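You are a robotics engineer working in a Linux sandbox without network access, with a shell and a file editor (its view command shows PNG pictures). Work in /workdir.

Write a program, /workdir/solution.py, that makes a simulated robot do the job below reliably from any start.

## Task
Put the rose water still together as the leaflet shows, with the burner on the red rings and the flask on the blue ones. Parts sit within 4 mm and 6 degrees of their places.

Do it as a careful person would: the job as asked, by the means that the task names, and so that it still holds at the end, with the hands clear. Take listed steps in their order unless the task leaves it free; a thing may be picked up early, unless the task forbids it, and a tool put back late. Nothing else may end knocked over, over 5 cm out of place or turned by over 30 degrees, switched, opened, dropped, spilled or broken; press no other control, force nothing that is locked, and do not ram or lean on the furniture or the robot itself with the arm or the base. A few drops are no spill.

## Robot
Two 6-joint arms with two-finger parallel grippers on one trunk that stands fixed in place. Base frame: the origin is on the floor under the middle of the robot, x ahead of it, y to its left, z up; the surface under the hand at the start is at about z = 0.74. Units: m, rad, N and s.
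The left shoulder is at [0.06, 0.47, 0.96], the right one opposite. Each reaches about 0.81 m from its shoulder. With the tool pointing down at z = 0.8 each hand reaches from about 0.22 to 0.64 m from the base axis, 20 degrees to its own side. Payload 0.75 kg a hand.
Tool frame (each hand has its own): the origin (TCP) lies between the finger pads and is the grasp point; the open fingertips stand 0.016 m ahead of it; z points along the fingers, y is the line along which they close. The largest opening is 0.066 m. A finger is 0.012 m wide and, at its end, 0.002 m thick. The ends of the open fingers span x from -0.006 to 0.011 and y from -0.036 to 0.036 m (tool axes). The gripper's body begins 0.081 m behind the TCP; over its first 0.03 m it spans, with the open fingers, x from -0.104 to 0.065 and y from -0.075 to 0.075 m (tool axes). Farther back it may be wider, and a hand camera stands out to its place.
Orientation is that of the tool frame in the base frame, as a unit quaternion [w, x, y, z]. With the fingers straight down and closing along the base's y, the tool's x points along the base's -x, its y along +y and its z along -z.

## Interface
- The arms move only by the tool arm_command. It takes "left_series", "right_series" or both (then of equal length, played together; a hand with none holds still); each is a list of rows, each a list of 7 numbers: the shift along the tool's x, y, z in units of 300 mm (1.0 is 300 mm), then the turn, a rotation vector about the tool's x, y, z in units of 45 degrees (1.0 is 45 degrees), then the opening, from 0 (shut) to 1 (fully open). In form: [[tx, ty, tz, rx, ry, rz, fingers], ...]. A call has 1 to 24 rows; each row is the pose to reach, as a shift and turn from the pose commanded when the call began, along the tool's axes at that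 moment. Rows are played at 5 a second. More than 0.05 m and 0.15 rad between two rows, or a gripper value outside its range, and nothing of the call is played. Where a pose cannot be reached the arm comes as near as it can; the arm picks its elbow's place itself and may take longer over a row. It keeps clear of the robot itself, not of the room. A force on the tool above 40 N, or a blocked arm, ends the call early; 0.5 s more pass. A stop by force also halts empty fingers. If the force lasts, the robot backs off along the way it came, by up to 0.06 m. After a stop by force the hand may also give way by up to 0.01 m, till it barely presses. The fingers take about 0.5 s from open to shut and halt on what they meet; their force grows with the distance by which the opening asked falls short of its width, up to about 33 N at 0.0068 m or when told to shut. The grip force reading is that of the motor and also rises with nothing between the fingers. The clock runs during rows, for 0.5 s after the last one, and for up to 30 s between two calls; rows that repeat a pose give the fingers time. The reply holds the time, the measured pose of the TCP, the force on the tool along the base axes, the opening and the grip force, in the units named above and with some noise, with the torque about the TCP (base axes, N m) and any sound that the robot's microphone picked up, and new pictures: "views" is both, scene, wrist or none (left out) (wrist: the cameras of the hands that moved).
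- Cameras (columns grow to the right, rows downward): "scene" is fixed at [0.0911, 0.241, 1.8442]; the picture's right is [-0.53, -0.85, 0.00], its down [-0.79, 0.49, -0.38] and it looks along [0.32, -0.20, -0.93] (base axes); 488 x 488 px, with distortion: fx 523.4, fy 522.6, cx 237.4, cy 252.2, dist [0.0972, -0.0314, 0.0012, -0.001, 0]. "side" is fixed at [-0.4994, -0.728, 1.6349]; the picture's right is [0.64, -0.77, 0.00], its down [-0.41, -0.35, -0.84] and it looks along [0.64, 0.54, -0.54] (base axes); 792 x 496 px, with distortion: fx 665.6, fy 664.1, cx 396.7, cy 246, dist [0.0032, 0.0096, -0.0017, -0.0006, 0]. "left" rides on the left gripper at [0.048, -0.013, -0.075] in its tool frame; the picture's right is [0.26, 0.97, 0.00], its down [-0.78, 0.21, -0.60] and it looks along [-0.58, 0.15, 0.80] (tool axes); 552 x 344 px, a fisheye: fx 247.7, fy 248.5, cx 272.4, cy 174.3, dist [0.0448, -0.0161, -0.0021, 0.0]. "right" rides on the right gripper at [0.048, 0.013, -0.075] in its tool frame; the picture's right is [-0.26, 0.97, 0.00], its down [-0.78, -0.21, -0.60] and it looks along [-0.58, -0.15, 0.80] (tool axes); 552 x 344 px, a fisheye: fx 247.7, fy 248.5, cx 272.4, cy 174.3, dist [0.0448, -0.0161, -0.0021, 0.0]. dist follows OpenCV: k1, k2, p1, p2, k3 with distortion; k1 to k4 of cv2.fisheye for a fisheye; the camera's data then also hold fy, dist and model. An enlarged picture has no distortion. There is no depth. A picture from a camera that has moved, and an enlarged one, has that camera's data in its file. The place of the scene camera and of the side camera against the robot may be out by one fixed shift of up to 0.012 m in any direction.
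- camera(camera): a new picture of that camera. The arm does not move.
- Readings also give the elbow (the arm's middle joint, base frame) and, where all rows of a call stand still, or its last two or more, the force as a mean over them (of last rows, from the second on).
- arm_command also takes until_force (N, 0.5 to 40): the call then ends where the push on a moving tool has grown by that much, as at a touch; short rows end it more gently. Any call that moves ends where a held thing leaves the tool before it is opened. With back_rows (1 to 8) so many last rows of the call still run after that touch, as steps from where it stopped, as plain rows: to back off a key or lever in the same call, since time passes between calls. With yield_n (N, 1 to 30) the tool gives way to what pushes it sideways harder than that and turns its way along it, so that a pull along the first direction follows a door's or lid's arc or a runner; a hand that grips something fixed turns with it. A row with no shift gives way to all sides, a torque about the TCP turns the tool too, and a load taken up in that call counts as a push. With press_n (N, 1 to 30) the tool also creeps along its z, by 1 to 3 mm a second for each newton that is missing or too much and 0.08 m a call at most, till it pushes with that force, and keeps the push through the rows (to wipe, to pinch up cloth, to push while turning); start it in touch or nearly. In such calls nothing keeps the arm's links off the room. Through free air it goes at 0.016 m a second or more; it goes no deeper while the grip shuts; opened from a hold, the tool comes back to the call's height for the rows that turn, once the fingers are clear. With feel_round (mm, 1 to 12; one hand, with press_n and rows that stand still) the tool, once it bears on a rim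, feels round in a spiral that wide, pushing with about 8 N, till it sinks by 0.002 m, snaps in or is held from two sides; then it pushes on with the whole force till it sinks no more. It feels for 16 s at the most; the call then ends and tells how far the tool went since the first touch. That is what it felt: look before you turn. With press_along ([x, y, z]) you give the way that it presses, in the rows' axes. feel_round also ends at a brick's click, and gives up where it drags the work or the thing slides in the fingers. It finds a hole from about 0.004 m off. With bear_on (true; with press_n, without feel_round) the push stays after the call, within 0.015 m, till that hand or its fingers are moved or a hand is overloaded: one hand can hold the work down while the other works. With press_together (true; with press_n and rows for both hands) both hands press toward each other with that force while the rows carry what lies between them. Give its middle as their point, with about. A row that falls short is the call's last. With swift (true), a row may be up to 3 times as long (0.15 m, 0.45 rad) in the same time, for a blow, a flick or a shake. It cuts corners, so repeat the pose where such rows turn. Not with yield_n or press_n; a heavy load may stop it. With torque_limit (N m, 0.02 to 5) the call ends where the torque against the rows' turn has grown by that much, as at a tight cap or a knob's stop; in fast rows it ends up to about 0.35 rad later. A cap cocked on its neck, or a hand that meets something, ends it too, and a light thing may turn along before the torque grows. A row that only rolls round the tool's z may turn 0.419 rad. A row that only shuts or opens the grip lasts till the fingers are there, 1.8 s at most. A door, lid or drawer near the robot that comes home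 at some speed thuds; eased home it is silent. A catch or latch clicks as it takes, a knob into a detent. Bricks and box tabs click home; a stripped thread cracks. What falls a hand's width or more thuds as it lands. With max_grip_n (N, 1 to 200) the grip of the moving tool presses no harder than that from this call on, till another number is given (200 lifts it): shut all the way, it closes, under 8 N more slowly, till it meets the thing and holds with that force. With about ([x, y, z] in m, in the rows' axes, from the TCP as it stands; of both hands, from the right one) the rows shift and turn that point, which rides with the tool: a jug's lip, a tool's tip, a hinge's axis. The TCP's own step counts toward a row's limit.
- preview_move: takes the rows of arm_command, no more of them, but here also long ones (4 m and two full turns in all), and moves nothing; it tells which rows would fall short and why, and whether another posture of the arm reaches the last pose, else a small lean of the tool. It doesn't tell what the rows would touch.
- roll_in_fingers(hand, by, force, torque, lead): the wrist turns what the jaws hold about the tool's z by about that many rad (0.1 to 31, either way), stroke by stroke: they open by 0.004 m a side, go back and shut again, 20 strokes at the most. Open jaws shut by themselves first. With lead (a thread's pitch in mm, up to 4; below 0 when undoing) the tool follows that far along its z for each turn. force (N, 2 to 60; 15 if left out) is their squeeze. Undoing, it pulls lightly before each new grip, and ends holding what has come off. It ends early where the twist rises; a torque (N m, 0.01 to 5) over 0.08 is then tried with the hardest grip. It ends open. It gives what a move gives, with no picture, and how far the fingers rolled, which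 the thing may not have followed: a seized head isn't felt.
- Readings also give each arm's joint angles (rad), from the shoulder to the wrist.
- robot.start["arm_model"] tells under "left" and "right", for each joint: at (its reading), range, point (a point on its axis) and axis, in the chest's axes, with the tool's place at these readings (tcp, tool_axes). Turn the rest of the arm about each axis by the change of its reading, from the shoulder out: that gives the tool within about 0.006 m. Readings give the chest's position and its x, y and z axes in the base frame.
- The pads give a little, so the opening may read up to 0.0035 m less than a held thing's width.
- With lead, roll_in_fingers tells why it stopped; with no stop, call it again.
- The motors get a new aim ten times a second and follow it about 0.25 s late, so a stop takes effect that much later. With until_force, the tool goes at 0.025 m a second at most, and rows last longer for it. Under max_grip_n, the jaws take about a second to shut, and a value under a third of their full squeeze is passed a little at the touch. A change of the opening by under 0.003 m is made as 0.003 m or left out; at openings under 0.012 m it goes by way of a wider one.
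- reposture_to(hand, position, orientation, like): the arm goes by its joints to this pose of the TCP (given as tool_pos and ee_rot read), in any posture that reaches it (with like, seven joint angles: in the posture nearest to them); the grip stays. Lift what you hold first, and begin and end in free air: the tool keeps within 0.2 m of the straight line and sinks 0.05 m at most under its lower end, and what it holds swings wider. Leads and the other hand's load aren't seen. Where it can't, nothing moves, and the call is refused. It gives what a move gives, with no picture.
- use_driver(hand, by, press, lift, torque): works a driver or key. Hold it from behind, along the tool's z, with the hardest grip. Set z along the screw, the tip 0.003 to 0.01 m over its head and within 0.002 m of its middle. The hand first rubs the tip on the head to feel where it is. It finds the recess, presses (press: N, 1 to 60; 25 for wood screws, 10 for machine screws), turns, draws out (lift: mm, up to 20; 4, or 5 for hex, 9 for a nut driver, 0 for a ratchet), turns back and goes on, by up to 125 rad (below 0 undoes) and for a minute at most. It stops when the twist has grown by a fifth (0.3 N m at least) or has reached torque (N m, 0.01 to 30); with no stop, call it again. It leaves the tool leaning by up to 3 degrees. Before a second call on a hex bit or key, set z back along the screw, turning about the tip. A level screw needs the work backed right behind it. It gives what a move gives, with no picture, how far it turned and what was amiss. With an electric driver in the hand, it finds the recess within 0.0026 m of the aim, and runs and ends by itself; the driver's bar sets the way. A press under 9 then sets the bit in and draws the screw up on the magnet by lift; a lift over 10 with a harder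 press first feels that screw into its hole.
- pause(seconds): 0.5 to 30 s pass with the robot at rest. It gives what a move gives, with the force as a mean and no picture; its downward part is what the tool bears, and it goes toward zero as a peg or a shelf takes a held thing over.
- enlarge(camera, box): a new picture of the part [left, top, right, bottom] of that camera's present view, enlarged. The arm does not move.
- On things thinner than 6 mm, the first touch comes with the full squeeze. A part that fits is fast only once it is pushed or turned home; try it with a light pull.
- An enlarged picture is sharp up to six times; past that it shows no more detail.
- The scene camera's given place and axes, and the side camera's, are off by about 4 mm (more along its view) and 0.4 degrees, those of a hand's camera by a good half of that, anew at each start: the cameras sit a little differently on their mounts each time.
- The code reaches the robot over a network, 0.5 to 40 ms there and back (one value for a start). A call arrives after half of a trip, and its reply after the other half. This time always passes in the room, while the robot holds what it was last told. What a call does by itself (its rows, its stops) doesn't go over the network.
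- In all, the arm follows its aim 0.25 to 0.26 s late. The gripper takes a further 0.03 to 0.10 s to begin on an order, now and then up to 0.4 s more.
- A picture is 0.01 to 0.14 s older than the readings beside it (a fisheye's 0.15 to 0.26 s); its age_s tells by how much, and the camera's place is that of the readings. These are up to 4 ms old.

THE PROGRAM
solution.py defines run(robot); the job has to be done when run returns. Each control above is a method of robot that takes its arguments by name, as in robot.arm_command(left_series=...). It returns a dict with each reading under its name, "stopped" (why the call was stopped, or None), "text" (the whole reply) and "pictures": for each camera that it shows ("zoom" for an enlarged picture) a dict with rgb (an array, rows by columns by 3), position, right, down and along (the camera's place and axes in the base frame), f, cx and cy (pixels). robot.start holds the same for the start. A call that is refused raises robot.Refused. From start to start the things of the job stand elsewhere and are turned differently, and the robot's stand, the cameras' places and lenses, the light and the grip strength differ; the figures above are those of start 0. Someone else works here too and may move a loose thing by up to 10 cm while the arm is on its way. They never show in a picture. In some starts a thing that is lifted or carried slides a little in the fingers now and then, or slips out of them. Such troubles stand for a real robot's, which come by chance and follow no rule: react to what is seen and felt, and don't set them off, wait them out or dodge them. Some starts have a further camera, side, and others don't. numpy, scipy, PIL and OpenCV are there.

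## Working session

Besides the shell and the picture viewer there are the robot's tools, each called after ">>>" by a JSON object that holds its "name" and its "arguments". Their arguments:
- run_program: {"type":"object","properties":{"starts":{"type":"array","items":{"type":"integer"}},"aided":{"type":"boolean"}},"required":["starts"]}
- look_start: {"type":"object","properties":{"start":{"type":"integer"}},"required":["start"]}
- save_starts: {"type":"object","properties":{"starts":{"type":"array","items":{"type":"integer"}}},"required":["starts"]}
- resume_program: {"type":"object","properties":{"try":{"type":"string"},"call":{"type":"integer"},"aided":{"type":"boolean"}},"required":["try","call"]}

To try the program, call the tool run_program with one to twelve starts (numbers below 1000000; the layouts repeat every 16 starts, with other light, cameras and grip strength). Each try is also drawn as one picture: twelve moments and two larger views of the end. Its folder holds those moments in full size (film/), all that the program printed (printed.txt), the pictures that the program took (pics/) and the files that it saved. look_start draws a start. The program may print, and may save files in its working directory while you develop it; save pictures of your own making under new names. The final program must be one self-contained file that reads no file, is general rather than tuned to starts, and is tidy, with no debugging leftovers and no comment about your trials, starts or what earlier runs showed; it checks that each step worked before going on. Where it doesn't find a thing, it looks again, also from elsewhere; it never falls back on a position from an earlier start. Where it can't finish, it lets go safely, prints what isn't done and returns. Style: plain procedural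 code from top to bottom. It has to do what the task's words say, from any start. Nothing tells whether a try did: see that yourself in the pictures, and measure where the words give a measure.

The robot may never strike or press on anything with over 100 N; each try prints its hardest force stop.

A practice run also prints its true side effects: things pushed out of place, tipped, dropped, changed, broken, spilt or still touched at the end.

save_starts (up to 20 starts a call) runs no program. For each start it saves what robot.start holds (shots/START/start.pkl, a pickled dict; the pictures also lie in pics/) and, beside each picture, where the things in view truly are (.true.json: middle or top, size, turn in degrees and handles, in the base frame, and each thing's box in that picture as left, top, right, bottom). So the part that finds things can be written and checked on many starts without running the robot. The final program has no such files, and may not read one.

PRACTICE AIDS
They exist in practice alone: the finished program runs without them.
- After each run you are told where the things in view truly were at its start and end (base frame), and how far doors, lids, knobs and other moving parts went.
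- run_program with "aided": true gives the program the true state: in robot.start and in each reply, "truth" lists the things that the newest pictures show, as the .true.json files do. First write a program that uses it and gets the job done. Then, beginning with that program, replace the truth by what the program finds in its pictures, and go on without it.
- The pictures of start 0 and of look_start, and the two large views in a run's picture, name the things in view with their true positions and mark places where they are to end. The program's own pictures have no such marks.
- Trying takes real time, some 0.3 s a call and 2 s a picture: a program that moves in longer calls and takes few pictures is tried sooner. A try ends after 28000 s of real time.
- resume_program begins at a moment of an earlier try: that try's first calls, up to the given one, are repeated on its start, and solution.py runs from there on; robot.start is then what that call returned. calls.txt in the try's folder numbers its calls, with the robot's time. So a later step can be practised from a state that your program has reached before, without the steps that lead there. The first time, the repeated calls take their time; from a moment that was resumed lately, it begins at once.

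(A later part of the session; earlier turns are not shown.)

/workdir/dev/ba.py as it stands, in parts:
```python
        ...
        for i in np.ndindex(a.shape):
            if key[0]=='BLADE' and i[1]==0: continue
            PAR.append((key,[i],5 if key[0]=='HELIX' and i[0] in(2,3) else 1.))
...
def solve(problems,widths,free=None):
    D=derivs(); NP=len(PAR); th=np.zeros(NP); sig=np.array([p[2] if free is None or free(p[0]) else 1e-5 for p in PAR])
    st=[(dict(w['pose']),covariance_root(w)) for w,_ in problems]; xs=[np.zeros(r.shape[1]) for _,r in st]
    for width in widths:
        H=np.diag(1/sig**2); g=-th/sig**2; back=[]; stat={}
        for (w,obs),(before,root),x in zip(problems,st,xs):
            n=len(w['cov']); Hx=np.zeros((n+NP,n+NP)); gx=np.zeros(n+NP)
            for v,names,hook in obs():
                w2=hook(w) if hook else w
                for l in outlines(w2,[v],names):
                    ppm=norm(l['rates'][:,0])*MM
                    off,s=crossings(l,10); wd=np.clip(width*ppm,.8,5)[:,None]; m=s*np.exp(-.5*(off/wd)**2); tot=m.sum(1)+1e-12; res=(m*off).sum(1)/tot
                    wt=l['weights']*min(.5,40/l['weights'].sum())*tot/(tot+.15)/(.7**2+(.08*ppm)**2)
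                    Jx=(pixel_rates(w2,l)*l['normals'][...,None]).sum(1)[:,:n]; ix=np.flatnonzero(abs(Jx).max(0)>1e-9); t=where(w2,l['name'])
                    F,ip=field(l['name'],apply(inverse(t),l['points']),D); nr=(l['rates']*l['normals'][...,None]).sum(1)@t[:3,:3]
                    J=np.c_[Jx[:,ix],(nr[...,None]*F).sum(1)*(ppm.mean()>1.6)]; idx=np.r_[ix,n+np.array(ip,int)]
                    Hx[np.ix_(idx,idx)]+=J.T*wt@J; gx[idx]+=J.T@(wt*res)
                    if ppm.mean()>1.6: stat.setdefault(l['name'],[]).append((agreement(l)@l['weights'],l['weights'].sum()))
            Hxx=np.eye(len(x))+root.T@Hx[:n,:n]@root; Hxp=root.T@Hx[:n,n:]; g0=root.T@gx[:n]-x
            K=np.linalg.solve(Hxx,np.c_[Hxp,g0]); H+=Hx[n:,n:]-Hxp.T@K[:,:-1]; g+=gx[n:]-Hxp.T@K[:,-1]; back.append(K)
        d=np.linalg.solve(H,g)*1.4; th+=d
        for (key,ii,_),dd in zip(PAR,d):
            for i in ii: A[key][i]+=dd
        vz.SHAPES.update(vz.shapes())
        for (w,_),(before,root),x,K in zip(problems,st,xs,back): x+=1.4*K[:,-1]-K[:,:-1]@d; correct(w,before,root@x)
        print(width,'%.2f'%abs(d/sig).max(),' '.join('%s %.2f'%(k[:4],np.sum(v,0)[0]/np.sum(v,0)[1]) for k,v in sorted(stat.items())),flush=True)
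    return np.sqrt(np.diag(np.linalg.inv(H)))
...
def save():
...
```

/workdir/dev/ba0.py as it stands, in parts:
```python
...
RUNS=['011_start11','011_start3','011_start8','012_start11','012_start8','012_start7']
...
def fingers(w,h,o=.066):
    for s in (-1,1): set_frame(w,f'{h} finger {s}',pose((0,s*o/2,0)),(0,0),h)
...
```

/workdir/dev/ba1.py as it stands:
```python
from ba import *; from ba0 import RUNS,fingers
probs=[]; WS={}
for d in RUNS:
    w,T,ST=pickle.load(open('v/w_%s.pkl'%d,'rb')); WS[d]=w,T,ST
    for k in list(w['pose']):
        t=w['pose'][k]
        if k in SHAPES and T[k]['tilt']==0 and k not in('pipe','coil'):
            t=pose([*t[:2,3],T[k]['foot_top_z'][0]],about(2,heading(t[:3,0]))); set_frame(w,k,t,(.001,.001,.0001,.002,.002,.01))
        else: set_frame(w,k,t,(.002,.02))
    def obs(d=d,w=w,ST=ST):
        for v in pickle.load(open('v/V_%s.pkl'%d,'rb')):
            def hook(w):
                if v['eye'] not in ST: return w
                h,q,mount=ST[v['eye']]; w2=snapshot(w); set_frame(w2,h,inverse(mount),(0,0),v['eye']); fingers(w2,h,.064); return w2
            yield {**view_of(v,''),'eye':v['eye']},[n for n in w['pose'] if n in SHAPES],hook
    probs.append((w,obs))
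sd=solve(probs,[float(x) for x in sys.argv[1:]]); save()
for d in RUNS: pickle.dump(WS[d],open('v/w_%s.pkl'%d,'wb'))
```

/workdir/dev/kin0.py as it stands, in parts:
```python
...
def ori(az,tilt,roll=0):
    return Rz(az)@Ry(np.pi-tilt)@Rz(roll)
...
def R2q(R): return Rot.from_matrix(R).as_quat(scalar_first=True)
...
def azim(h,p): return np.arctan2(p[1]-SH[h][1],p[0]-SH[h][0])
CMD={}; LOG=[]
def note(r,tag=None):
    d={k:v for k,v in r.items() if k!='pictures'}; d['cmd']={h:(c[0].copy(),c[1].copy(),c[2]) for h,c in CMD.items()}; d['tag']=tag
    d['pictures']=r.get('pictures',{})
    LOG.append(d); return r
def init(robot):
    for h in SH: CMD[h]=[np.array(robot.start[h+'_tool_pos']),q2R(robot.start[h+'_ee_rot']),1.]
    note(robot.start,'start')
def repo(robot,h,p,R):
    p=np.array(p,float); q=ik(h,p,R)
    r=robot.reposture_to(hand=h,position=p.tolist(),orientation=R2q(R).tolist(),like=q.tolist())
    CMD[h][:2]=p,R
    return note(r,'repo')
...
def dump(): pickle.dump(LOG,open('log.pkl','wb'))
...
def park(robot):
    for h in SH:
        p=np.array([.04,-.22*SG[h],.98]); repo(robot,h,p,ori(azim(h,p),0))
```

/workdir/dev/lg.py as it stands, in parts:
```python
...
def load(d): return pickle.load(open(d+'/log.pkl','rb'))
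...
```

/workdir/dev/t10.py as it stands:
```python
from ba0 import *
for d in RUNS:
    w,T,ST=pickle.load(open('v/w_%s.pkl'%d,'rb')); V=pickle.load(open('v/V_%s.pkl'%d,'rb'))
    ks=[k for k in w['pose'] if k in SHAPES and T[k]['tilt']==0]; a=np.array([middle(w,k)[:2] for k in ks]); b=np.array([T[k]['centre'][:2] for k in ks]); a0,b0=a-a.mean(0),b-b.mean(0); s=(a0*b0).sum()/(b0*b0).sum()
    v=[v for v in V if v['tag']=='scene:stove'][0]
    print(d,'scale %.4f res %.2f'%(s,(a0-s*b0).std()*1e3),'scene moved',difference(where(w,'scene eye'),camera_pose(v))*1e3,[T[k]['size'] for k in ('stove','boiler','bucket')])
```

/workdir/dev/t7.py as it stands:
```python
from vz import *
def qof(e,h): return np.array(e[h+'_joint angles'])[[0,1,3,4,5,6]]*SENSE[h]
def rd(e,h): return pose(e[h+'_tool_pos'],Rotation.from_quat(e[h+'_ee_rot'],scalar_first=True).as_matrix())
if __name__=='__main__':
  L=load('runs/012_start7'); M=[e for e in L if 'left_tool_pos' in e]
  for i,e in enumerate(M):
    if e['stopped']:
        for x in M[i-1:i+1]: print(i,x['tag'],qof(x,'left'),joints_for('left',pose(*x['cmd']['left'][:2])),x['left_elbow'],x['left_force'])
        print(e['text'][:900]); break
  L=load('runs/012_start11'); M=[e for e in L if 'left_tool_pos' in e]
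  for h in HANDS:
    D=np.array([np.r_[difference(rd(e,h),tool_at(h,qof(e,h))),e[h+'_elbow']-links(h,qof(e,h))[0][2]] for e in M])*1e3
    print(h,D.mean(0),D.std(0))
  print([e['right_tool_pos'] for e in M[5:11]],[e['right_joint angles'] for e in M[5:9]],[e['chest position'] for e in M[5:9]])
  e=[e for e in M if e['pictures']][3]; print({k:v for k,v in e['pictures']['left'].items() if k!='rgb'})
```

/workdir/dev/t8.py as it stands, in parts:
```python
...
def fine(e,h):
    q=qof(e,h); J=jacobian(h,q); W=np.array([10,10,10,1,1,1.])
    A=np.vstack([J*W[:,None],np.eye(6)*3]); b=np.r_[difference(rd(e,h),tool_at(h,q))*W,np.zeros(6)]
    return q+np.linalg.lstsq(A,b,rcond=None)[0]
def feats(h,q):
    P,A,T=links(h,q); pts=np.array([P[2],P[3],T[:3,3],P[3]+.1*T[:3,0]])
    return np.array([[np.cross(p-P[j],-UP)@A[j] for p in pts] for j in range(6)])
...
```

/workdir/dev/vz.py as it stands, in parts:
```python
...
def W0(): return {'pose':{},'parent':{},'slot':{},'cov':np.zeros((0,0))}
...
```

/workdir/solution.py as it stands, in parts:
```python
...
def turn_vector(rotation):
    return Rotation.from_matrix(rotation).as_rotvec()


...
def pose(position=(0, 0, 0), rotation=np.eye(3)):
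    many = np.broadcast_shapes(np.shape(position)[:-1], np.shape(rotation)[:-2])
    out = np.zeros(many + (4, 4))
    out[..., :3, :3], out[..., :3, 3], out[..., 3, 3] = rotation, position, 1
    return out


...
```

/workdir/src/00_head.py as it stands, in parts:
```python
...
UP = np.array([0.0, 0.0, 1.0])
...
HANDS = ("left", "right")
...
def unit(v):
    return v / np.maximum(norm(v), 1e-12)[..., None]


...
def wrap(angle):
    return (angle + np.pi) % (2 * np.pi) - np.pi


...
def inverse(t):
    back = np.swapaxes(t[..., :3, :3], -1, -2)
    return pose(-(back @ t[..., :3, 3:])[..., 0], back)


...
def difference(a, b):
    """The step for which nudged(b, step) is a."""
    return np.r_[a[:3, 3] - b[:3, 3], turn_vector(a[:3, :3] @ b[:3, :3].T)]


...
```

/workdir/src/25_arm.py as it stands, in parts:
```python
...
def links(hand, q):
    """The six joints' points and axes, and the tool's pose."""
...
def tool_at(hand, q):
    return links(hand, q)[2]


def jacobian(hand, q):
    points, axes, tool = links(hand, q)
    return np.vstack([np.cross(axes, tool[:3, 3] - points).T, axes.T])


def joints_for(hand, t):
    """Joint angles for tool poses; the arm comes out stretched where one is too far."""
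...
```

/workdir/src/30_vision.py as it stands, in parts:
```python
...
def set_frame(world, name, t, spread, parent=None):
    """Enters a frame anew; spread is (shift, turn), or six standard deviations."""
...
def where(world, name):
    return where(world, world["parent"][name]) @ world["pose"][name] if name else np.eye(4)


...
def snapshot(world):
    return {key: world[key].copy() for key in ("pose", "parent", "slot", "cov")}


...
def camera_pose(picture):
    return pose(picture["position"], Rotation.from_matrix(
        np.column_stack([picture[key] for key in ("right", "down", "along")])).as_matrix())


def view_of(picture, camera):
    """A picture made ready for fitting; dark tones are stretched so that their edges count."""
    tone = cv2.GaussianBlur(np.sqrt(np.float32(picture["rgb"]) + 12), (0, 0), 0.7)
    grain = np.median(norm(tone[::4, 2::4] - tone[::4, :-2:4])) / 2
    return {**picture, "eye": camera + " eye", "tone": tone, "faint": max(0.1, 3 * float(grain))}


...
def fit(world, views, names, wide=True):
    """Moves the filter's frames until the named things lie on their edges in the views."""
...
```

```bash
cd /workdir && cat > src/20_tables.py <<'E'
# ---------------------------------------------------------------- shapes (millimetres)

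PROFILES = {
    "burner": [(0, 0), (22.5, 0), (24, 1.6), (24, 20.2), (23.1, 21.9), (10, 27), (10, 34), (7.8, 34), (6.8, 32.5), (6.8, 18), (0, 18)],
    "wick": [(0, 0), (4, 0), (6, 2), (6, 12.3), (10, 12.3), (10, 15), (7, 15), (7, 24), (3, 24), (3, 29.5), (2, 31.2), (0, 31.2)],
    "stove": [(39.5, 0), (42, 0), (42, 66), (39.5, 66)],
    "boiler": [(0, 0), (33, 0), (37, 3), (37, 8), (43.6, 8), (49, 18.4), (50, 24.8), (46.6, 36), (41.4, 41.7), (28, 48.8), (28, 65), (27, 65), (25.4, 61), (25.4, 47), (45, 26), (34, 4), (0, 4)],
    "column": [(21.6, 0), (24, 0), (24, 9), (28, 9), (28, 53), (27, 53), (25.6, 50), (25.6, 11.7), (21.6, 11.7)],
    "basket": [(0, 0), (24.3, 0), (24.3, 28), (23.4, 28), (23.4, 22), (3, 22), (3, 43), (6.5, 43), (6.5, 52.8), (5.6, 54), (0, 54)],
    "dome": [(0, 0), (23.5, 0), (23.5, 9), (27.8, 9), (29.8, 17.4), (27.6, 26.5), (25.3, 29.5), (8.4, 44.3), (8.4, 58), (6.8, 58), (4.8, 54.5), (4.8, 43), (0, 43)],
    "flask": [(0, 0), (18.5, 0), (20, 1.5), (20, 30.4), (9, 39), (9, 50), (7, 50), (6, 48.5), (6, 34), (0, 34)],
    "funnel": [(3.3, 0), (5, 0), (5, 12), (9.3, 12), (9.3, 14.3), (19, 25.7), (19, 34), (17.6, 34), (17.6, 26.4), (3.3, 13)],
    "tripod foot": [(37.5, 0), (43, 0), (43, 5), (37.5, 5)],
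    "tripod": [(31, 82.4), (43, 82.4), (43, 90), (33, 90), (31, 88)],
    "bucket": [(5, 0), (29, 0), (29, 7), (37, 7), (37, 67), (37.7, 67.5), (37.7, 70), (35.2, 70), (35.2, 9), (7, 9), (5, 6)],
    "coil foot": [(0, 0), (2.4, 0), (3.7, 1.2), (3.7, 16.3), (12.2, 16.3), (12.2, 20.5), (0, 20.5)],
    "coil": [(0, 79.4), (3.9, 79.4), (8.4, 83.2), (8.4, 102.4), (7.4, 102.4), (4.8, 99), (4.8, 87), (0, 87)],
    "thermometer": [(0, 0), (1.2, 0), (2.3, 2), (2.3, 16.6), (15, 16.6), (15, 28), (0, 28)],
    "pipe": [(0, 37), (4, 37), (4, 45.7), (7.4, 45.7), (7.4, 49.4), (6.8, 49.4), (6.8, 86), (4.6, 86), (3.2, 83), (3.2, 69), (0, 69)],
    "pipe foot": [(0, 0), (4, 0), (4, 8), (7.3, 8), (7.3, 12), (0, 12)],
    "red inner": [(25.2, 16), (28, 16), (28, 21), (25.2, 21)],
    "red outer": [(43.2, 16), (46.3, 16), (46.3, 21), (43.2, 21)],
    "blue inner": [(21.2, 16), (24, 16), (24, 21), (21.2, 21)],
    "blue outer": [(44.2, 16), (47.3, 16), (47.3, 21), (44.2, 21)],
}
# The coil's helix: radius, the tube's radius, first and last angle (degrees), first and last height.
HELIX = (28, 3.3, -18.9, 1823.1, 26.4, 71.8)
# The pipe's bent tube: (x, z) of its corners.
NECK = [(-67, 56), (-21.8, 75.5), (53.7, 57), (63.1, 48.8), (67, 38.3), (67, 12)]
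MISC = (4.8, 40, 2.5, 23.9, 76.9, 138, 148, 67)
# The boards' wooden sockets: x, y, bore, radius, height.
SOCKETS = {
    "boiler board": [(15.3, -112.7, 6.3, 10.8, 23.5)],
    "cooler board": [(-26.2, -101.6, 6, 10.7, 24), (57.4, -101.6, 3.2, 8.8, 24), (9, -5.5, 4.6, 13, 28), (-111.5, 111.5, 5, 9, 62), (22.5, 111.5, 5, 9, 25)],
}
# A finger's blade, as slices (z, least x, most x, inner y, outer y) in the tool's axes.
BLADE = [(16, -3, 8, 0, 2), (-30, -21, 16, 5, 21)]
E
python3 - <<'E'
s=open('/workdir/dev/ba.py').read()
s=s.replace(".sum(1)*(ppm.mean()>1.6)]",".sum(1)]; wt=wt*(1 if ppm.mean()>1.6 else .25)")
s=s.replace("if key[0]=='BLADE' and i[1]==0: continue","if key[0]=='BLADE' and i[1]==0 or key[0]=='MISC' and i[0]>4: continue").replace("1.4*","1.2*").replace("*1.4","*1.2")
open('/workdir/dev/ba.py','w').write(s)
E
cat > dev/baf.py <<'E'
from ba import *; from ba0 import fingers
probs=[]
def add(h,items):
    w=W0(); set_frame(w,h,np.eye(4),(0,0)); r,c=items[0]; set_frame(w,h+' eye',inverse(rd(r,h))@camera_pose(c),(.002,.004),h); m0=w['pose'][h+' eye']; names=[f'{h} finger {s}' for s in (-1,1)]; obs=[]
    for r,c in items:
        def hook(w,o=r[h+'_gripper_width']): w2=snapshot(w); fingers(w2,h,o); return w2
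        obs.append((view_of(c,h),names,hook))
    w2=obs[0][2](w); fit(w2,[obs[0][0]],names); probs.append((w,lambda:obs)); INIT.append(difference(w2['pose'][h+' eye'],m0)); M0.append((h,m0)); w['pose'][h+' eye']=w2['pose'][h+' eye']
INIT=[];M0=[]
L=load('runs/010_start13'); I={'left':[],'right':[]}
for e in L:
    if 'left_tool_pos' in e: r=e
    if e['tag'] and ':zoom' in e['tag']: I[e['tag'].split(':')[0]].append((r,e['pictures']['zoom']))
for h in HANDS: add(h,I[h])
for f in glob.glob('shots/*/start.pkl'):
    r=pickle.load(open(f,'rb'))
    for h in HANDS: add(h,[(r,r['pictures'][h])])
solve(probs,[1.2,1,.8,.6,.5,.4,.3],lambda k:k[0]=='BLADE')
D=np.array([difference(w['pose'][h+' eye'],m) for (w,_),(h,m) in zip(probs,M0)])*1e3
for i in (0,1): print(D[i::2].mean(0),D[i::2].std(0))
print(vz.BLADE); save()
E
for i in 1 2 3; do python3 dev/baf.py | tail -5; done
```

```text
0.3 0.30 left 0.91 left 0.84 righ 0.88 righ 0.90
[-1.65 -1.25 -0.97 -0.47 11.69 -0.81] [1.54 1.48 2.27 1.78 1.59 2.18]
[-1.47  0.19  0.05 -1.31 11.74  2.34] [2.   1.61 2.15 1.84 2.   2.6 ]
[[ 16.    -2.36   7.81   0.07  -0.27]
 [-30.   -18.8   15.96   3.96  21.68]]
0.3 0.26 left 0.91 left 0.84 righ 0.89 righ 0.90
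[-1.2  -1.07 -0.86  1.18  4.95 -0.08] [1.55 1.46 2.26 1.81 1.67 2.18]
[-1.05  0.06  0.16 -2.49  5.34  1.77] [2.01 1.6  2.15 1.91 2.13 2.61]
[[ 16.    -2.59   7.57   0.19  -0.23]
 [-30.   -18.38  16.15   3.84  21.42]]
0.3 0.25 left 0.91 left 0.84 righ 0.89 righ 0.90
[-1.09 -1.01 -0.91  1.8   3.28  0.14] [1.55 1.45 2.27 1.82 1.69 2.18]
[-0.95  0.01  0.11 -3.12  3.7   1.53] [2.   1.59 2.15 1.97 2.17 2.61]
[[ 16.    -2.69   7.48   0.21  -0.19]
 [-30.   -18.24  16.18   3.79  21.31]]
```

```bash
cd /workdir && sed -i 's/^BLADE = .*/BLADE = [(16, -1.9, 8.3, 0.1, 0.3), (-30, -17.2, 17.2, 3.8, 21.2)]/' src/20_tables.py && python3 dev/baf.py | tail -5;  sed -i 's/^BLADE = .*/BLADE = [(16, -1.9, 8.3, 0.1, 0.2), (-30, -17.2, 17.2, 3.8, 21.2)]/' src/20_tables.py
(python3 dev/ba0.py 0 & python3 dev/ba0.py 1; wait) | awk '/raw/{n[$1]++;next}END{for(k in n)print k,"dropped",n[k]}'; cp src/20_tables.py v/tables1.py; time python3 dev/ba1.py .6 .5 .4 .4 .3 .3 | tail -1; python3 dev/t10.py | cut -c1-90; sed -n 4,100p src/20_tables.py | tr -d ' \n' | sed 's/\],"/\n/g'
```

```text
0.3 0.22 left 0.91 left 0.84 righ 0.89 righ 0.90
[ 0.18 -0.99 -1.11  2.35  0.75  0.2 ] [1.54 1.45 2.27 1.83 1.69 2.18]
[ 0.32 -0.02 -0.09 -3.68  1.2   1.49] [2.   1.59 2.16 2.01 2.19 2.63]
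[[ 16.    -1.8    8.41  -0.1    0.24]
 [-30.   -16.94  17.29   3.74  21.15]]
0.3 0.45 base 0.60 bask 0.60 boil 0.59 boil 0.68 buck 0.78 burn 0.74 coil 0.50 colu 0.70 cool 0.53 dome 0.77 flas 0.67 funn 0.76 pipe 0.72 stov 0.57 ther 0.72 trip 0.86 wick 0.79
011_start11 scale 1.0013 res 0.65 scene moved [-5.72  0.16  2.68  1.82 -3.68 -3.21] [[0.08
011_start3 scale 1.0020 res 0.62 scene moved [-1.4   2.27 -0.65  0.99  6.96  3.86] [[0.082
011_start8 scale 0.9998 res 0.73 scene moved [ 2.43 -0.54  0.81  0.76  6.69 -2.58] [[0.082
012_start11 scale 1.0018 res 0.71 scene moved [-6.29 -1.01  3.32  2.59 -4.03 -3.95] [[0.08
012_start8 scale 1.0002 res 0.72 scene moved [-3.6  -0.18  1.36  0.34  1.03 -1.75] [[0.082
012_start7 scale 1.0018 res 0.59 scene moved [-1.67  3.51  1.15 -4.46  4.31  5.38] [[0.082
"burner":[(0,0),(22.1,0),(23.8,1.8),(23.8,20.3),(23,22),(9.9,27.2),(9.9,34.1),(7.5,34.1),(7.2,33.8),(7.2,16.4),(0,16.4)
wick":[(0,0),(4.2,0),(6,1.5),(6,12.1),(10,12.1),(10,14.8),(6.9,14.8),(6.9,23.8),(2.9,23.8),(2.9,29.3),(2,31.2),(0,31.2)
stove":[(39.5,0),(41.9,0),(41.9,65.7),(39.5,65.7)
boiler":[(0,0),(33.6,0),(37.2,2.4),(37.2,7.2),(43.7,7.2),(49.5,18.9),(50.2,24.3),(46.4,35.3),(42.1,39.9),(27.9,48.1),(27.9,64.3),(26.6,64.3),(25.7,61.7),(25.7,45.7),(44.6,24.5),(33.7,3.3),(0,3.3)
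column":[(21.5,0),(23.7,0),(23.7,9),(27.8,9),(27.8,52.9),(26.6,52.9),(25.5,50.4),(25.5,11.7),(21.5,11.7)
basket":[(0,0),(24.2,0),(24.2,28.1),(23.4,28.1),(23.4,22.2),(2.9,22.2),(2.9,43),(6.3,43),(6.3,52.4),(6,53.5),(0,53.5)
dome":[(0,0),(23.7,0),(23.7,8.7),(27.8,8.7),(29.7,16.7),(27.8,25),(26.2,27.9),(8.4,43.9),(8.4,57.8),(6.5,57.8),(4.4,54.2),(4.4,42.2),(0,42.2)
flask":[(0,0),(17.6,0),(19.7,1.3),(19.7,30.8),(8.8,39.3),(8.8,50.2),(7.1,50.2),(6.2,49.1),(6.2,35.2),(0,35.2)
funnel":[(3.3,0),(4.8,0),(4.8,12.2),(9.2,12.2),(9.2,14.3),(19,26),(19,33.9),(17.7,33.9),(17.7,26.6),(3.3,13.1)
tripodfoot":[(37.5,0),(43,0),(43,4.8),(37.5,4.8)
tripod":[(31,82.3),(43,82.3),(43,89.9),(33,89.9),(31,88.1)
bucket":[(4.7,0),(27.9,0),(27.9,6.6),(36.8,6.6),(36.8,67),(37.7,69.8),(37.7,70.1),(35.2,70.1),(35.2,7.7),(7.4,7.7),(4.7,5.7)
coilfoot":[(0,0),(2.3,0),(3.7,1.3),(3.7,16.3),(12.5,16.3),(12.5,20.6),(0,20.6)
coil":[(0,79.7),(3.8,79.7),(8,83.1),(8,102.2),(7.5,102.2),(4.7,98.9),(4.7,86.9),(0,86.9)
thermometer":[(0,0),(1.1,0),(2.4,1.7),(2.4,16.4),(14.7,16.4),(14.7,27.9),(0,27.9)
pipe":[(0,36.9),(4.4,36.9),(4.4,46.2),(7.3,46.2),(7.3,49.7),(6.7,49.7),(6.7,85.9),(4.5,85.9),(2.9,82.2),(2.9,68.7),(0,68.7)
pipefoot":[(0,0),(4.2,0),(4.2,8.7),(7.3,8.7),(7.3,12.3),(0,12.3)
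redinner":[(25.7,16),(27.7,16),(27.7,21),(25.7,21)
redouter":[(42.9,16),(46.7,16),(46.7,21),(42.9,21)
blueinner":[(21.8,16),(23.9,16),(23.9,20.6),(21.8,20.6)
blueouter":[(44.9,16),(47.3,16),(47.3,21.3),(44.9,21.3)],}#Thecoil'shelix:radius,thetube'sradius,firstandlastangle(degrees),firstandlastheight.HELIX=(28.1,3.1,-19.1,1823,26.3,71.6)#Thepipe'sbenttube:(x,z)ofitscorners.NECK=[(-67.2,56.5),(-21.5,76),(54,57),(63.7,48.6),(67.1,38.6),(67.1,12)]MISC=(4.8,40.1,2.4,23.8,76.9,138,148,67)#Theboards'woodensockets:x,y,bore,radius,height.SOCKETS={"boilerboard":[(15.4,-112.4,6.4,10.9,23.6)
coolerboard":[(-26.4,-101.3,6.7,10.5,25),(57,-101.7,2.9,8.9,25.5),(9.7,-6.3,4.7,13,28.7),(-110.6,111.3,5.6,8.8,63.5),(22.8,111,4.9,8.8,25.6)],}#Afinger'sblade,asslices(z,leastx,mostx,innery,outery)inthetool'saxes.BLADE=[(16,-1.9,8.3,0.1,0.2),(-30,-17.2,17.2,3.8,21.2)]
real	3m8.977s
user	3m7.612s
sys	0m1.290s
```

```bash
cd /workdir; cat > dev/t11.py <<'E'
from ba0 import *
def data():
  out={}
  for d in RUNS:
    w,T,ST=pickle.load(open('v/w_%s.pkl'%d,'rb')); V=pickle.load(open('v/V_%s.pkl'%d,'rb'))
    for h in HANDS:
        S=[k for k in ST if ST[k][0]==h]; w2=W0(); set_frame(w2,h,np.eye(4),(0,0)); set_frame(w2,h+' eye',ST[S[0]][2],(.002,.003),h); fingers(w2,h)
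        fit(w2,[view_of(v,h) for v in V if v['eye'] in S and 'raw' in v['tag']][:6],[f'{h} finger {s}' for s in (-1,1)]); m=w2['pose'][h+' eye']
        Q=np.array([ST[k][1] for k in S]); TT=np.array([where(w,k)@inverse(m) for k in S]); out[d,h]=Q,TT
  return out
if __name__=='__main__':
  D=data(); pickle.dump(D,open('v/hand.pkl','wb'))
  for (d,h),(Q,TT) in D.items():
    E=wrap(joints_for(h,TT)-Q)*1e3; print(d,h,'med',np.median(E,0).round(0),'sd',(1.48*np.median(abs(E-np.median(E,0)),0)).round(1),end=' ')
    if d.startswith('012'):
        B=(E[::2]-E[1::2])*np.sign(Q[::2]-Q[1::2]); print('lash',np.median(B,0).round(1),(1.48*np.median(abs(B-np.median(B,0)),0)).round(1),end='')
    print()
E
python3 dev/t11.py
```

```text
011_start11 left med [ 20.  15. -22. -13.  48. -22.] sd [16.1 12.7 26.5 15.4 10.5 16.1] 
011_start11 right med [ 11.   3.   7.  -6.  -2. -52.] sd [ 3.8  2.  10.4 13.3  3.   7.1] 
011_start3 left med [  1.  -1.   8. -29. -11.  27.] sd [3.3 5.9 9.2 7.  4.9 6.1] 
011_start3 right med [  4.  11. -11. -32.  26.  45.] sd [2.4 2.2 3.9 2.7 2.6 4.3] 
011_start8 left med [-30.   4.   2.  54. -12. -39.] sd [ 5.6  6.4 15.  12.3  2.5  8.1] 
011_start8 right med [ -5.   9.  -7. -37.  47.  -6.] sd [ 3.6 11.5 17.   8.3 10.2 11.4] 
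012_start11 left med [ 18.  18. -21. -18.  48. -15.] sd [ 4.8  7.2 13.5  3.5  9.   5.5] lash [ 0.6 -1.2 -0.  -0.1 -1.6 -1.6] [2.  2.6 3.9 2.  3.8 2.6]
012_start11 right med [ 10. -11.  12. -18. -13. -39.] sd [4.2 5.5 3.9 3.9 4.4 7.7] lash [-0.3 -0.8  0.2 -0.4 -1.2  0.5] [1.9 2.1 2.6 1.3 3.2 3.5]
012_start8 left med [-30.  -8.   9.  60. -24. -45.] sd [ 5.7  6.5 11.   5.7  6.3  8.9] lash [ 0.2  0.2 -0.1  0.1 -1.3  0. ] [3.2 1.9 4.3 4.9 4.1 3.4]
012_start8 right med [ -4.  20. -22. -27.  46. -16.] sd [ 5.7  8.5 19.6  2.8 20.8  9. ] lash [-1.1 -0.4  1.6 -0.3  0.4 -1.2] [2.3 2.2 3.4 2.5 3.9 1.7]
012_start7 left med [ 18. -27.  28. -66. -39. -64.] sd [ 9.4  8.3 16.5  3.8 17.9 10.6] lash [ 0.7  0.1 -2.4 -0.2  1.2  0.1] [1.2 2.6 4.1 2.1 3.9 2.6]
012_start7 right med [ 18. -41.  47.  11. -78.  38.] sd [12.5 13.2 25.1  5.3  9.5 12.4] lash [ 0.2 -0.2 -1.4 -1.  -2.9  1.5] [1.  1.6 5.7 3.8 4.4 2.3]
```

```bash
cd /workdir && cat > dev/t12.py <<'E'
from t8 import *
from scipy.optimize import minimize
D=pickle.load(open('v/hand.pkl','rb')); G={}
for (d,h),(Q,TT) in D.items():
    sl=slice(None,None,2 if d.startswith('012') else 1); g=G.setdefault((d[4:],h),[[],[]]); g[0]+=list(Q[sl]); g[1]+=list(TT[sl])
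def groups(h,q):
    P,A,T=links(h,q); J=jacobian(h,q); F=feats(h,q); p=T[:3,3]
    rot=lambda a,o: np.r_[np.cross(a,p-o),a]; sh=lambda a: np.r_[a,0,0,0]
    g={'off_big':J[:,:3],'off_wrist':J[:,3:],'gain':J*(q-[0,0,1.8,0,1,0]),'sin':np.c_[J*np.sin(q),J*np.cos(q)],'sin2':np.c_[J*np.sin(2*q),J*np.cos(2*q)],
       'sag':np.c_[J[:,1]*F[1,1],J[:,2]*F[2,1],J[:,4]*F[4,2],J[:,3]*F[3,2]],
       'baseshift':np.array([sh(a) for a in np.eye(3)]).T,'basetilt':np.array([rot(a,P[0]) for a in np.eye(3)[:2]]).T,
       'len':np.array([sh(unit(P[2]-P[1])),sh(A[3]),sh(A[5])]).T,'toolshift':np.array([sh(a) for a in T[:3,:3].T]).T,'tooltilt':np.array([rot(a,p) for a in T[:3,:2].T]).T,
       'twist':np.array([rot(unit(np.cross(A[j],A[j+1]) if j!=1 else P[2]-P[1]),P[j+1]) for j in range(5)]).T}
    return g
X={};Y={}
for k,(Q,TT) in G.items():
    gs=[groups(k[1],q) for q in Q]; names=list(gs[0]); X[k]=[np.vstack([g[n] for g in gs]) for n in names]; Y[k]=np.concatenate([difference(t,tool_at(k[1],q)) for q,t in zip(Q,TT)])*1e3
KK={k:np.array([x@x.T for x in X[k]]) for k in X}
def Kof(k,s): return np.tensordot(s[:-2]**2,KK[k],1)+np.diag(np.tile(np.repeat(s[-2:]**2,3),len(Y[k])//6)*W[k])
W={k:np.ones(len(Y[k])) for k in Y}
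def nll(ls):
    s=np.exp(ls); f=0; g=np.zeros(len(s))
    for k in X:
        K=Kof(k,s); Ki=np.linalg.inv(K); a=Ki@Y[k]; f+=.5*(Y[k]@a+np.linalg.slogdet(K)[1]); M=Ki-np.outer(a,a); g[:-2]+=np.tensordot(KK[k],M,2)*s[:-2]**2; g[-2:]+=(np.diag(M)*W[k]).reshape(-1,2,3).sum((0,2))*s[-2:]**2
    return f,g
ls=np.log(np.ones(len(names)+2)*3)
for it in range(3):
    ls=minimize(nll,ls,jac=True,method='L-BFGS-B',bounds=[(-4,5)]*len(ls)).x; s=np.exp(ls)
    for k in X:
        r=(np.linalg.solve(Kof(k,s),Y[k])*W[k]).reshape(-1,6)*np.repeat(s[-2:],3); W[k]=np.repeat(np.maximum(1,(r**2).mean(1)/1.5),6)
print(dict(zip(names+['n_pos','n_rot'],s.round(2).tolist())))
for k in X:
    Ki=np.linalg.inv(Kof(k,s)); a=Ki@Y[k]; R=np.array([np.linalg.solve(Ki[i:i+6,i:i+6],a[i:i+6]) for i in range(0,len(a),6)])
    print(k,'raw',Y[k].reshape(-1,6).std(0).round(1),'loo',(1.48*np.median(abs(R),0)).round(1),'sag',(X[k][5].T@a*s[5]**2).round(0),'base',(X[k][6].T@a*s[6]**2).round(1))
E
python3 dev/t12.py
```

```text
{'off_big': 8.55, 'off_wrist': 37.17, 'gain': 0.02, 'sin': 0.02, 'sin2': 0.38, 'sag': 5.95, 'baseshift': 4.71, 'basetilt': 2.79, 'len': 0.62, 'toolshift': 0.39, 'tooltilt': 3.31, 'twist': 0.02, 'n_pos': 0.55, 'n_rot': 2.62}
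('start11', 'left') raw [ 3.3  4.3  2.2 26.6 23.6 11.1] loo [0.6 0.4 0.6 2.  2.8 1.4] sag [ 4. -4. -5. -1.] base [7.9 2.7 0.3]
('start11', 'right') raw [ 1.1  1.4  1.4 14.1 17.7  7.3] loo [0.3 0.6 0.5 1.9 2.9 1.1] sag [3. 3. 0. 1.] base [-2.9 -0.1  0.5]
('start3', 'left') raw [ 1.2  1.7  1.3 13.6 12.3  5.8] loo [0.4 0.4 0.6 2.3 3.  4.6] sag [ 1. -2. -2.  2.] base [-4.6  1.3 -1.9]
('start3', 'right') raw [1.7 1.4 0.5 8.6 5.7 8.8] loo [1.3 0.8 0.8 2.8 2.3 2.5] sag [ 1. -1.  0. -0.] base [ 1.2 -0.6 -0.7]
('start8', 'left') raw [ 2.5  5.2  1.7 20.  15.3 14.8] loo [0.4 0.4 0.6 2.  4.1 2.6] sag [ 2. -3. -1. -1.] base [-4.4 -1.9 -0.8]
('start8', 'right') raw [ 4.   2.5  3.7 10.5 28.  10.8] loo [0.7 0.3 0.8 2.2 5.5 2.2] sag [ 3. -2. -3.  0.] base [ 8.7 -0.8 -0.6]
('start7', 'left') raw [ 3.2  2.9  1.2 11.7 18.6  8.8] loo [0.7 0.8 0.9 3.7 3.4 1.5] sag [-10.  -3.  -0.   1.] base [-9.9  4.2  1.2]
('start7', 'right') raw [ 3.3  3.5  1.7 14.8 19.9  8.4] loo [0.5 0.5 0.3 2.6 2.9 1.2] sag [ 1.  1. -1.  0.] base [-13.6  -2.1   0.1]
```

```bash
cd /workdir && python3 - <<'E'
s=open('dev/t12.py').read()
s=s.replace("'twist':","'radial':sh(np.cross(A[1],UP))[:,None],'lateral':sh(A[1])[:,None],'fwd':sh([1,0,0])[:,None],'twist':")
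open('dev/t12.py','w').write(s)
E
python3 dev/t12.py
```

```text
{'off_big': 8.65, 'off_wrist': 37.11, 'gain': 0.02, 'sin': 0.02, 'sin2': 0.02, 'sag': 6.22, 'baseshift': 1.64, 'basetilt': 2.88, 'len': 0.56, 'toolshift': 0.39, 'tooltilt': 3.29, 'radial': 0.51, 'lateral': 0.02, 'fwd': 7.62, 'twist': 0.02, 'n_pos': 0.55, 'n_rot': 2.61}
('start11', 'left') raw [ 3.3  4.3  2.2 26.6 23.6 11.1] loo [0.6 0.5 0.5 2.2 2.7 1.5] sag [ 4. -5. -5. -1.] base [0.4 2.6 0.1]
('start11', 'right') raw [ 1.1  1.4  1.4 14.1 17.7  7.3] loo [0.4 0.5 0.4 1.8 2.9 1.3] sag [4. 3. 1. 1.] base [-0.1 -0.2  0.6]
('start3', 'left') raw [ 1.2  1.7  1.3 13.6 12.3  5.8] loo [0.4 0.4 0.6 2.1 3.  4.5] sag [ 1. -3. -2.  2.] base [-0.2  1.2 -1.2]
('start3', 'right') raw [1.7 1.4 0.5 8.6 5.7 8.8] loo [1.2 0.8 0.8 2.7 2.4 2.4] sag [ 1. -1.  0. -0.] base [ 0.1 -0.5 -0.5]
('start8', 'left') raw [ 2.5  5.2  1.7 20.  15.3 14.8] loo [0.4 0.4 0.5 2.1 4.1 2.7] sag [ 2. -3. -1. -1.] base [-0.2 -1.9 -0.7]
('start8', 'right') raw [ 4.   2.5  3.7 10.5 28.  10.8] loo [0.8 0.4 0.8 2.3 5.3 1.9] sag [ 3. -2. -2.  1.] base [ 0.4 -0.9 -0.5]
('start7', 'left') raw [ 3.2  2.9  1.2 11.7 18.6  8.8] loo [0.7 0.7 0.9 3.8 3.5 1.7] sag [-11.  -4.  -1.   1.] base [-0.4  4.   0.7]
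('start7', 'right') raw [ 3.3  3.5  1.7 14.8 19.9  8.4] loo [0.5 0.6 0.3 2.5 2.9 1.3] sag [ 2.  1. -1.  0.] base [-0.6 -2.1  0.2]
```

```bash
cd /workdir; cat > dev/e7.py <<'E'
def jm(robot,h,q1,fr,tag):
    t0=pose(CMD[h][0],CMD[h][1]); q0=joints_for(h,t0); T=tool_at(h,q0+np.array(fr)[:,None]*(q1-q0))
    rows=[[*(m[:3,3]/.3),*(turn_vector(m[:3,:3])/(np.pi/4)),1.] for m in inverse(t0)@T]
    r=robot.arm_command(**{h+'_series':np.array(rows).tolist()}); CMD[h][:2]=T[-1,:3,3],T[-1,:3,:3]
    if r['stopped']: print(tag,r['stopped'])
    return note(r,tag)
def run(robot):
    init(robot); park(robot); rng=np.random.default_rng(1); h='right'
    for p,tilt in (([.4,-.02,.96],.4),([.36,-.3,.93],.1),([.42,.08,1.04],.7)):
        p=np.array(p); R=ori(azim(h,p)+.3,tilt); repo(robot,h,p,R); q=joints_for(h,pose(p,R))
        for k in range(4):
            s=np.array([1,-1,1,1,-1,1])*(-1)**k
            q=q+s*[.015,.06,.04,.015,.02,.02]; jm(robot,h,q,[.4,.7,.85,.94,.98,1],'big')
            for i in range(6):
                q=q+s*[.001,.002,.001,.003,.0005,.006][i]; jm(robot,h,q,[.5,1] if k<2 else [.25,.5,.75,1,1],'small')
    r=robot.reposture_to(hand=h,position=CMD[h][0].tolist(),orientation=R2q(CMD[h][1]).tolist()); note(r,'same')
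    dump()
E
cat src/*.py dev/kin0.py dev/e7.py > solution.py
```

```text
(no output)
```

>>> {"name": "run_program", "arguments": {"starts": [11,8], "aided": true}}

```text
start 11: the program ran to its end; ended at 121 s after 90 calls; force stops 0; side effects: none; picture: runs/013_start11/film.png
truly, at the start (base frame, m): still base middle [0.454, 0.044, 0.751], turned -93.0 degrees; spirit burner middle [0.333, 0.268, 0.767], turned -89.0 degrees; wick holder middle [0.53, 0.332, 0.765], turned -64.0 degrees; stove ring middle [0.343, 0.459, 0.783], turned -58.0 degrees; copper boiler middle [0.601, 0.438, 0.778], turned 10.0 degrees; brass column middle [0.411, 0.357, 0.776], turned -89.0 degrees; petal basket middle [0.428, 0.268, 0.777], turned -89.0 degrees; onion dome middle [0.509, 0.271, 0.779], turned 1.0 degrees; blue flask middle [0.326, -0.16, 0.775], turned 85.0 degrees; small funnel middle [0.335, -0.066, 0.757], turned -6.0 degrees; tripod middle [0.46, -0.378, 0.795], turned 164.0 degrees; cooling bucket middle [0.411, -0.17, 0.785], turned -88.0 degrees; cooling coil middle [0.403, -0.27, 0.803], turned -88.0 degrees; swan neck pipe middle [0.519, -0.216, 0.797], turned -88.0 degrees; thermometer middle [0.552, -0.373, 0.764], turned -80.0 degrees; boiler board middle [0.436, 0.363, 0.752], turned -89.0 degrees
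truly, at the end (base frame, m): still base middle [0.454, 0.044, 0.751], turned -93.0 degrees; spirit burner middle [0.333, 0.268, 0.767], turned -89.0 degrees; wick holder middle [0.53, 0.332, 0.765], turned -64.0 degrees; stove ring middle [0.343, 0.459, 0.783], turned -58.0 degrees; copper boiler middle [0.601, 0.438, 0.778], turned 10.0 degrees; brass column middle [0.411, 0.357, 0.776], turned -89.0 degrees; petal basket middle [0.428, 0.268, 0.777], turned -89.0 degrees; onion dome middle [0.509, 0.271, 0.779], turned 1.0 degrees; blue flask middle [0.326, -0.16, 0.775], turned 85.0 degrees; small funnel middle [0.335, -0.066, 0.757], turned -6.0 degrees; tripod middle [0.46, -0.378, 0.795], turned 164.0 degrees; cooling bucket middle [0.411, -0.17, 0.785], turned -88.0 degrees; cooling coil middle [0.403, -0.27, 0.803], turned -88.0 degrees; swan neck pipe middle [0.519, -0.216, 0.797], turned -88.0 degrees; thermometer middle [0.552, -0.373, 0.764], turned -80.0 degrees; still leaflet middle [0.71, -0.043, 0.873], turned -80.0 degrees

start 8: the program ran to its end; ended at 119 s after 90 calls; force stops 0; side effects: none; picture: runs/013_start8/film.png
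truly, at the start (base frame, m): still base middle [0.478, 0.051, 0.751], turned -90.0 degrees; spirit burner middle [0.312, 0.237, 0.767], turned 18.0 degrees; wick holder middle [0.437, 0.445, 0.765], turned -115.0 degrees; stove ring middle [0.36, 0.493, 0.78], turned 106.0 degrees; copper boiler middle [0.579, 0.424, 0.782], turned 64.0 degrees; brass column middle [0.385, 0.349, 0.776], turned 100.0 degrees; petal basket middle [0.422, 0.245, 0.777], turned -91.0 degrees; onion dome middle [0.502, 0.295, 0.779], turned -56.0 degrees; blue flask middle [0.384, -0.133, 0.775], turned -22.0 degrees; small funnel middle [0.314, -0.104, 0.757], turned -177.0 degrees; tripod middle [0.328, -0.252, 0.795], turned 57.0 degrees; cooling bucket middle [0.48, -0.17, 0.785], turned -81.0 degrees; cooling coil middle [0.483, -0.351, 0.801], turned 61.0 degrees; swan neck pipe middle [0.55, -0.219, 0.797], turned -90.0 degrees; thermometer middle [0.298, -0.353, 0.764], turned 58.0 degrees; boiler board middle [0.433, 0.34, 0.752], turned -91.0 degrees
truly, at the end (base frame, m): still base middle [0.478, 0.051, 0.751], turned -90.0 degrees; spirit burner middle [0.312, 0.237, 0.767], turned 18.0 degrees; wick holder middle [0.437, 0.445, 0.765], turned -115.0 degrees; stove ring middle [0.36, 0.493, 0.78], turned 106.0 degrees; copper boiler middle [0.579, 0.424, 0.782], turned 64.0 degrees; brass column middle [0.385, 0.349, 0.776], turned 100.0 degrees; petal basket middle [0.422, 0.245, 0.777], turned -91.0 degrees; onion dome middle [0.502, 0.295, 0.779], turned -56.0 degrees; blue flask middle [0.384, -0.133, 0.775], turned -22.0 degrees; small funnel middle [0.314, -0.104, 0.757], turned -177.0 degrees; tripod middle [0.328, -0.252, 0.795], turned 57.0 degrees;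 cooling bucket middle [0.48, -0.17, 0.785], turned -81.0 degrees; cooling coil middle [0.483, -0.351, 0.801], turned 61.0 degrees; swan neck pipe middle [0.55, -0.219, 0.797], turned -90.0 degrees; thermometer middle [0.298, -0.353, 0.764], turned 58.0 degrees; still leaflet middle [0.703, 0.042, 0.873], turned -90.0 degrees
```

```bash
cd /workdir && cat > dev/t9.py <<'E'
from t8 import *
h='right'
for s in (11,8):
    L=load('runs/013_start%d'%s); M=[e for e in L if e['tag'] in('big','small')]
    C=np.array([joints_for(h,pose(*e['cmd'][h][:2])) for e in M]); Q=np.array([fine(e,h) for e in M]); E=((Q-C)*1e3).reshape(-1,7,6)
    for k in range(len(E)): print(s,k,' | '.join(' '.join('%3d'%round(x) for x in E[k,:,j]) for j in (0,1,2,4)))
    print(Q[::28])
print(L[-1]['time']-L[-2]['time'],np.array(L[-1]['right_tool_pos'])-L[-2]['right_tool_pos'])
E
python3 dev/t9.py
```

```text
11 0  -3  -3  -4  -4  -4  -4  -4 |  44  45  43  44  46  45  45 |   2   1   4   3   0   0  -4 |   3   4   1   2   5   4  10
11 1   3   3   2   1   4   2   1 |   4   3   2   1   5   8   5 |  17  18  20  21  15  12  17 |  -2  -3  -5  -6   1   1  -5
11 2  -3  -4  -3  -1  -4  -2  -2 |  44  44  45  46  47  47  43 |   1   0  -1  -2  -4  -5   3 |   3   4   6   7   7   8   2
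11 3   3   2   3   3   4   4   3 |   4   4   2   5   2   2   7 |  15  16  19  19  22  22  14 |  -1  -3  -4  -6  -9  -9   1
11 4   0   1  -1  -2   0   2  -4 |  32  32  30  30  32  29  32 |  -5  -6  -4  -2  -5  -5  -5 |   8   9   6   5   8   8   7
11 5   2   3   3   4   2  -1   2 |  -2  -2  -2  -3  -2  -1  -1 |  15  16  18  19  19  19  19 |  -2  -3  -5  -6  -9 -10  -9
11 6  -1  -1  -3  -4  -5  -3  -1 |  31  26  25  26  26  26  27 |  -3   1  -1  -2   0   2   1 |   6   5   7   8   4   4   4
11 7   4   2   2   2   1   0  -1 |   0  -1  -2  -1   0  -1   1 |  16  17  16  17  18  17  15 |  -4  -4  -5  -6  -9  -8  -5
11 8  -3  -3  -1  -2  -3  -3  -2 |  54  48  50  51  52  51  50 |  -2   4   2   1  -3  -3   1 |   9   4   5   6   7   7   4
11 9   2   1   4   4   3   3   0 |  10   9  11  10  11  10  10 |  13  14   8   9   8   8  11 |   1  -1   4   3   5   7   3
11 10  -3  -3  -3  -3  -3  -2  -1 |  55  56  52  52  49  49  48 |  -7  -8  -4  -4   2   2   1 |  12  14  10  11   4   4   6
11 11   4   3   3   2   2   2   2 |   2   3  14  13  12  12   8 |  23  23   2   3   6   6  12 |  -5  -5   7   6   4   5  -1
[[ 0.89  0.48  1.29  0.16  1.01 -0.38]
 [ 0.51 -0.04  2.07  0.05  1.01 -0.32]
 [ 0.93  0.69  0.77  0.28  1.05 -0.41]]
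8 0  -4  -3  -1  -1  -2  -1  -2 |  46  46  48  47  46  45  47 |   0  -2  -4  -5   0   0  -2 |   3   6   8   8   3   3   4
8 1   1   2   1   2   2   2   3 |   6   7   8   7   6   5   1 |  15  15  12  12  15  16  21 |  -4  -3   1  -1  -1  -2  -6
8 2   0  -1  -1  -2  -4  -4  -3 |  48  44  46  47  46  46  43 |  -3   7   5   4   0  -1   3 |   6  -3  -1   0   5   6   6
8 3   2   3   4   5   4   4   5 |   7   6   4   5   3   2   1 |  14  15  17  16  17  18  23 |  -4  -5  -7  -6  -6  -6 -10
8 4  -1  -2  -1  -2  -1  -2  -4 |  32  30  30  31  30  29  25 |  -6  -4  -5  -6  -5  -4   1 |   8   7   9  10  11  12   5
8 5   5   3   3   1   4   4   5 |   1   1  -1   3   1   0   1 |  13  14  14  13  12  13  18 |  -1  -2  -3   0   1   1  -7
8 6   0  -1  -1  -2  -5  -5  -2 |  32  28  30  28  29  28  33 |  -5  -2  -4  -2  -2   3  -4 |   4   5   7   7   6   2   7
8 7   4   1  -2   0   2   1   3 |   1   4   2   1  -2  -3  -3 |  17  14  16  17  18  18  19 |  -9  -5  -2  -2  -6  -6  -7
8 8  -1  -2  -4  -4  -2  -2   0 |  59  58  53  54  52  52  57 | -16 -15  -4  -4   0  -1  -6 |  16  15  10  11   4   4  10
8 9   5   3   1   2   2   1   4 |   5   5   5   5  11  12  13 |  18  19  21  21   8   6   2 |   1   0  -3  -4   6   7  10
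8 10  -2  -2  -3  -2   0   0  -2 |  52  49  50  51  46  45  47 |   0   3   2   1   7   8  12 |   7   6   8   9   4   2  -6
8 11   4   3   2   2   3   3   3 |   7   6  13  13   9   9  11 |  12  13   4   4   8   8   5 |   0  -1   5   5   0   0   8
[[ 0.89  0.48  1.29  0.17  1.01 -0.39]
 [ 0.51 -0.04  2.07  0.05  1.01 -0.32]
 [ 0.93  0.7   0.76  0.28  1.06 -0.4 ]]
0.7999999999999972 [0. 0. 0.]
```

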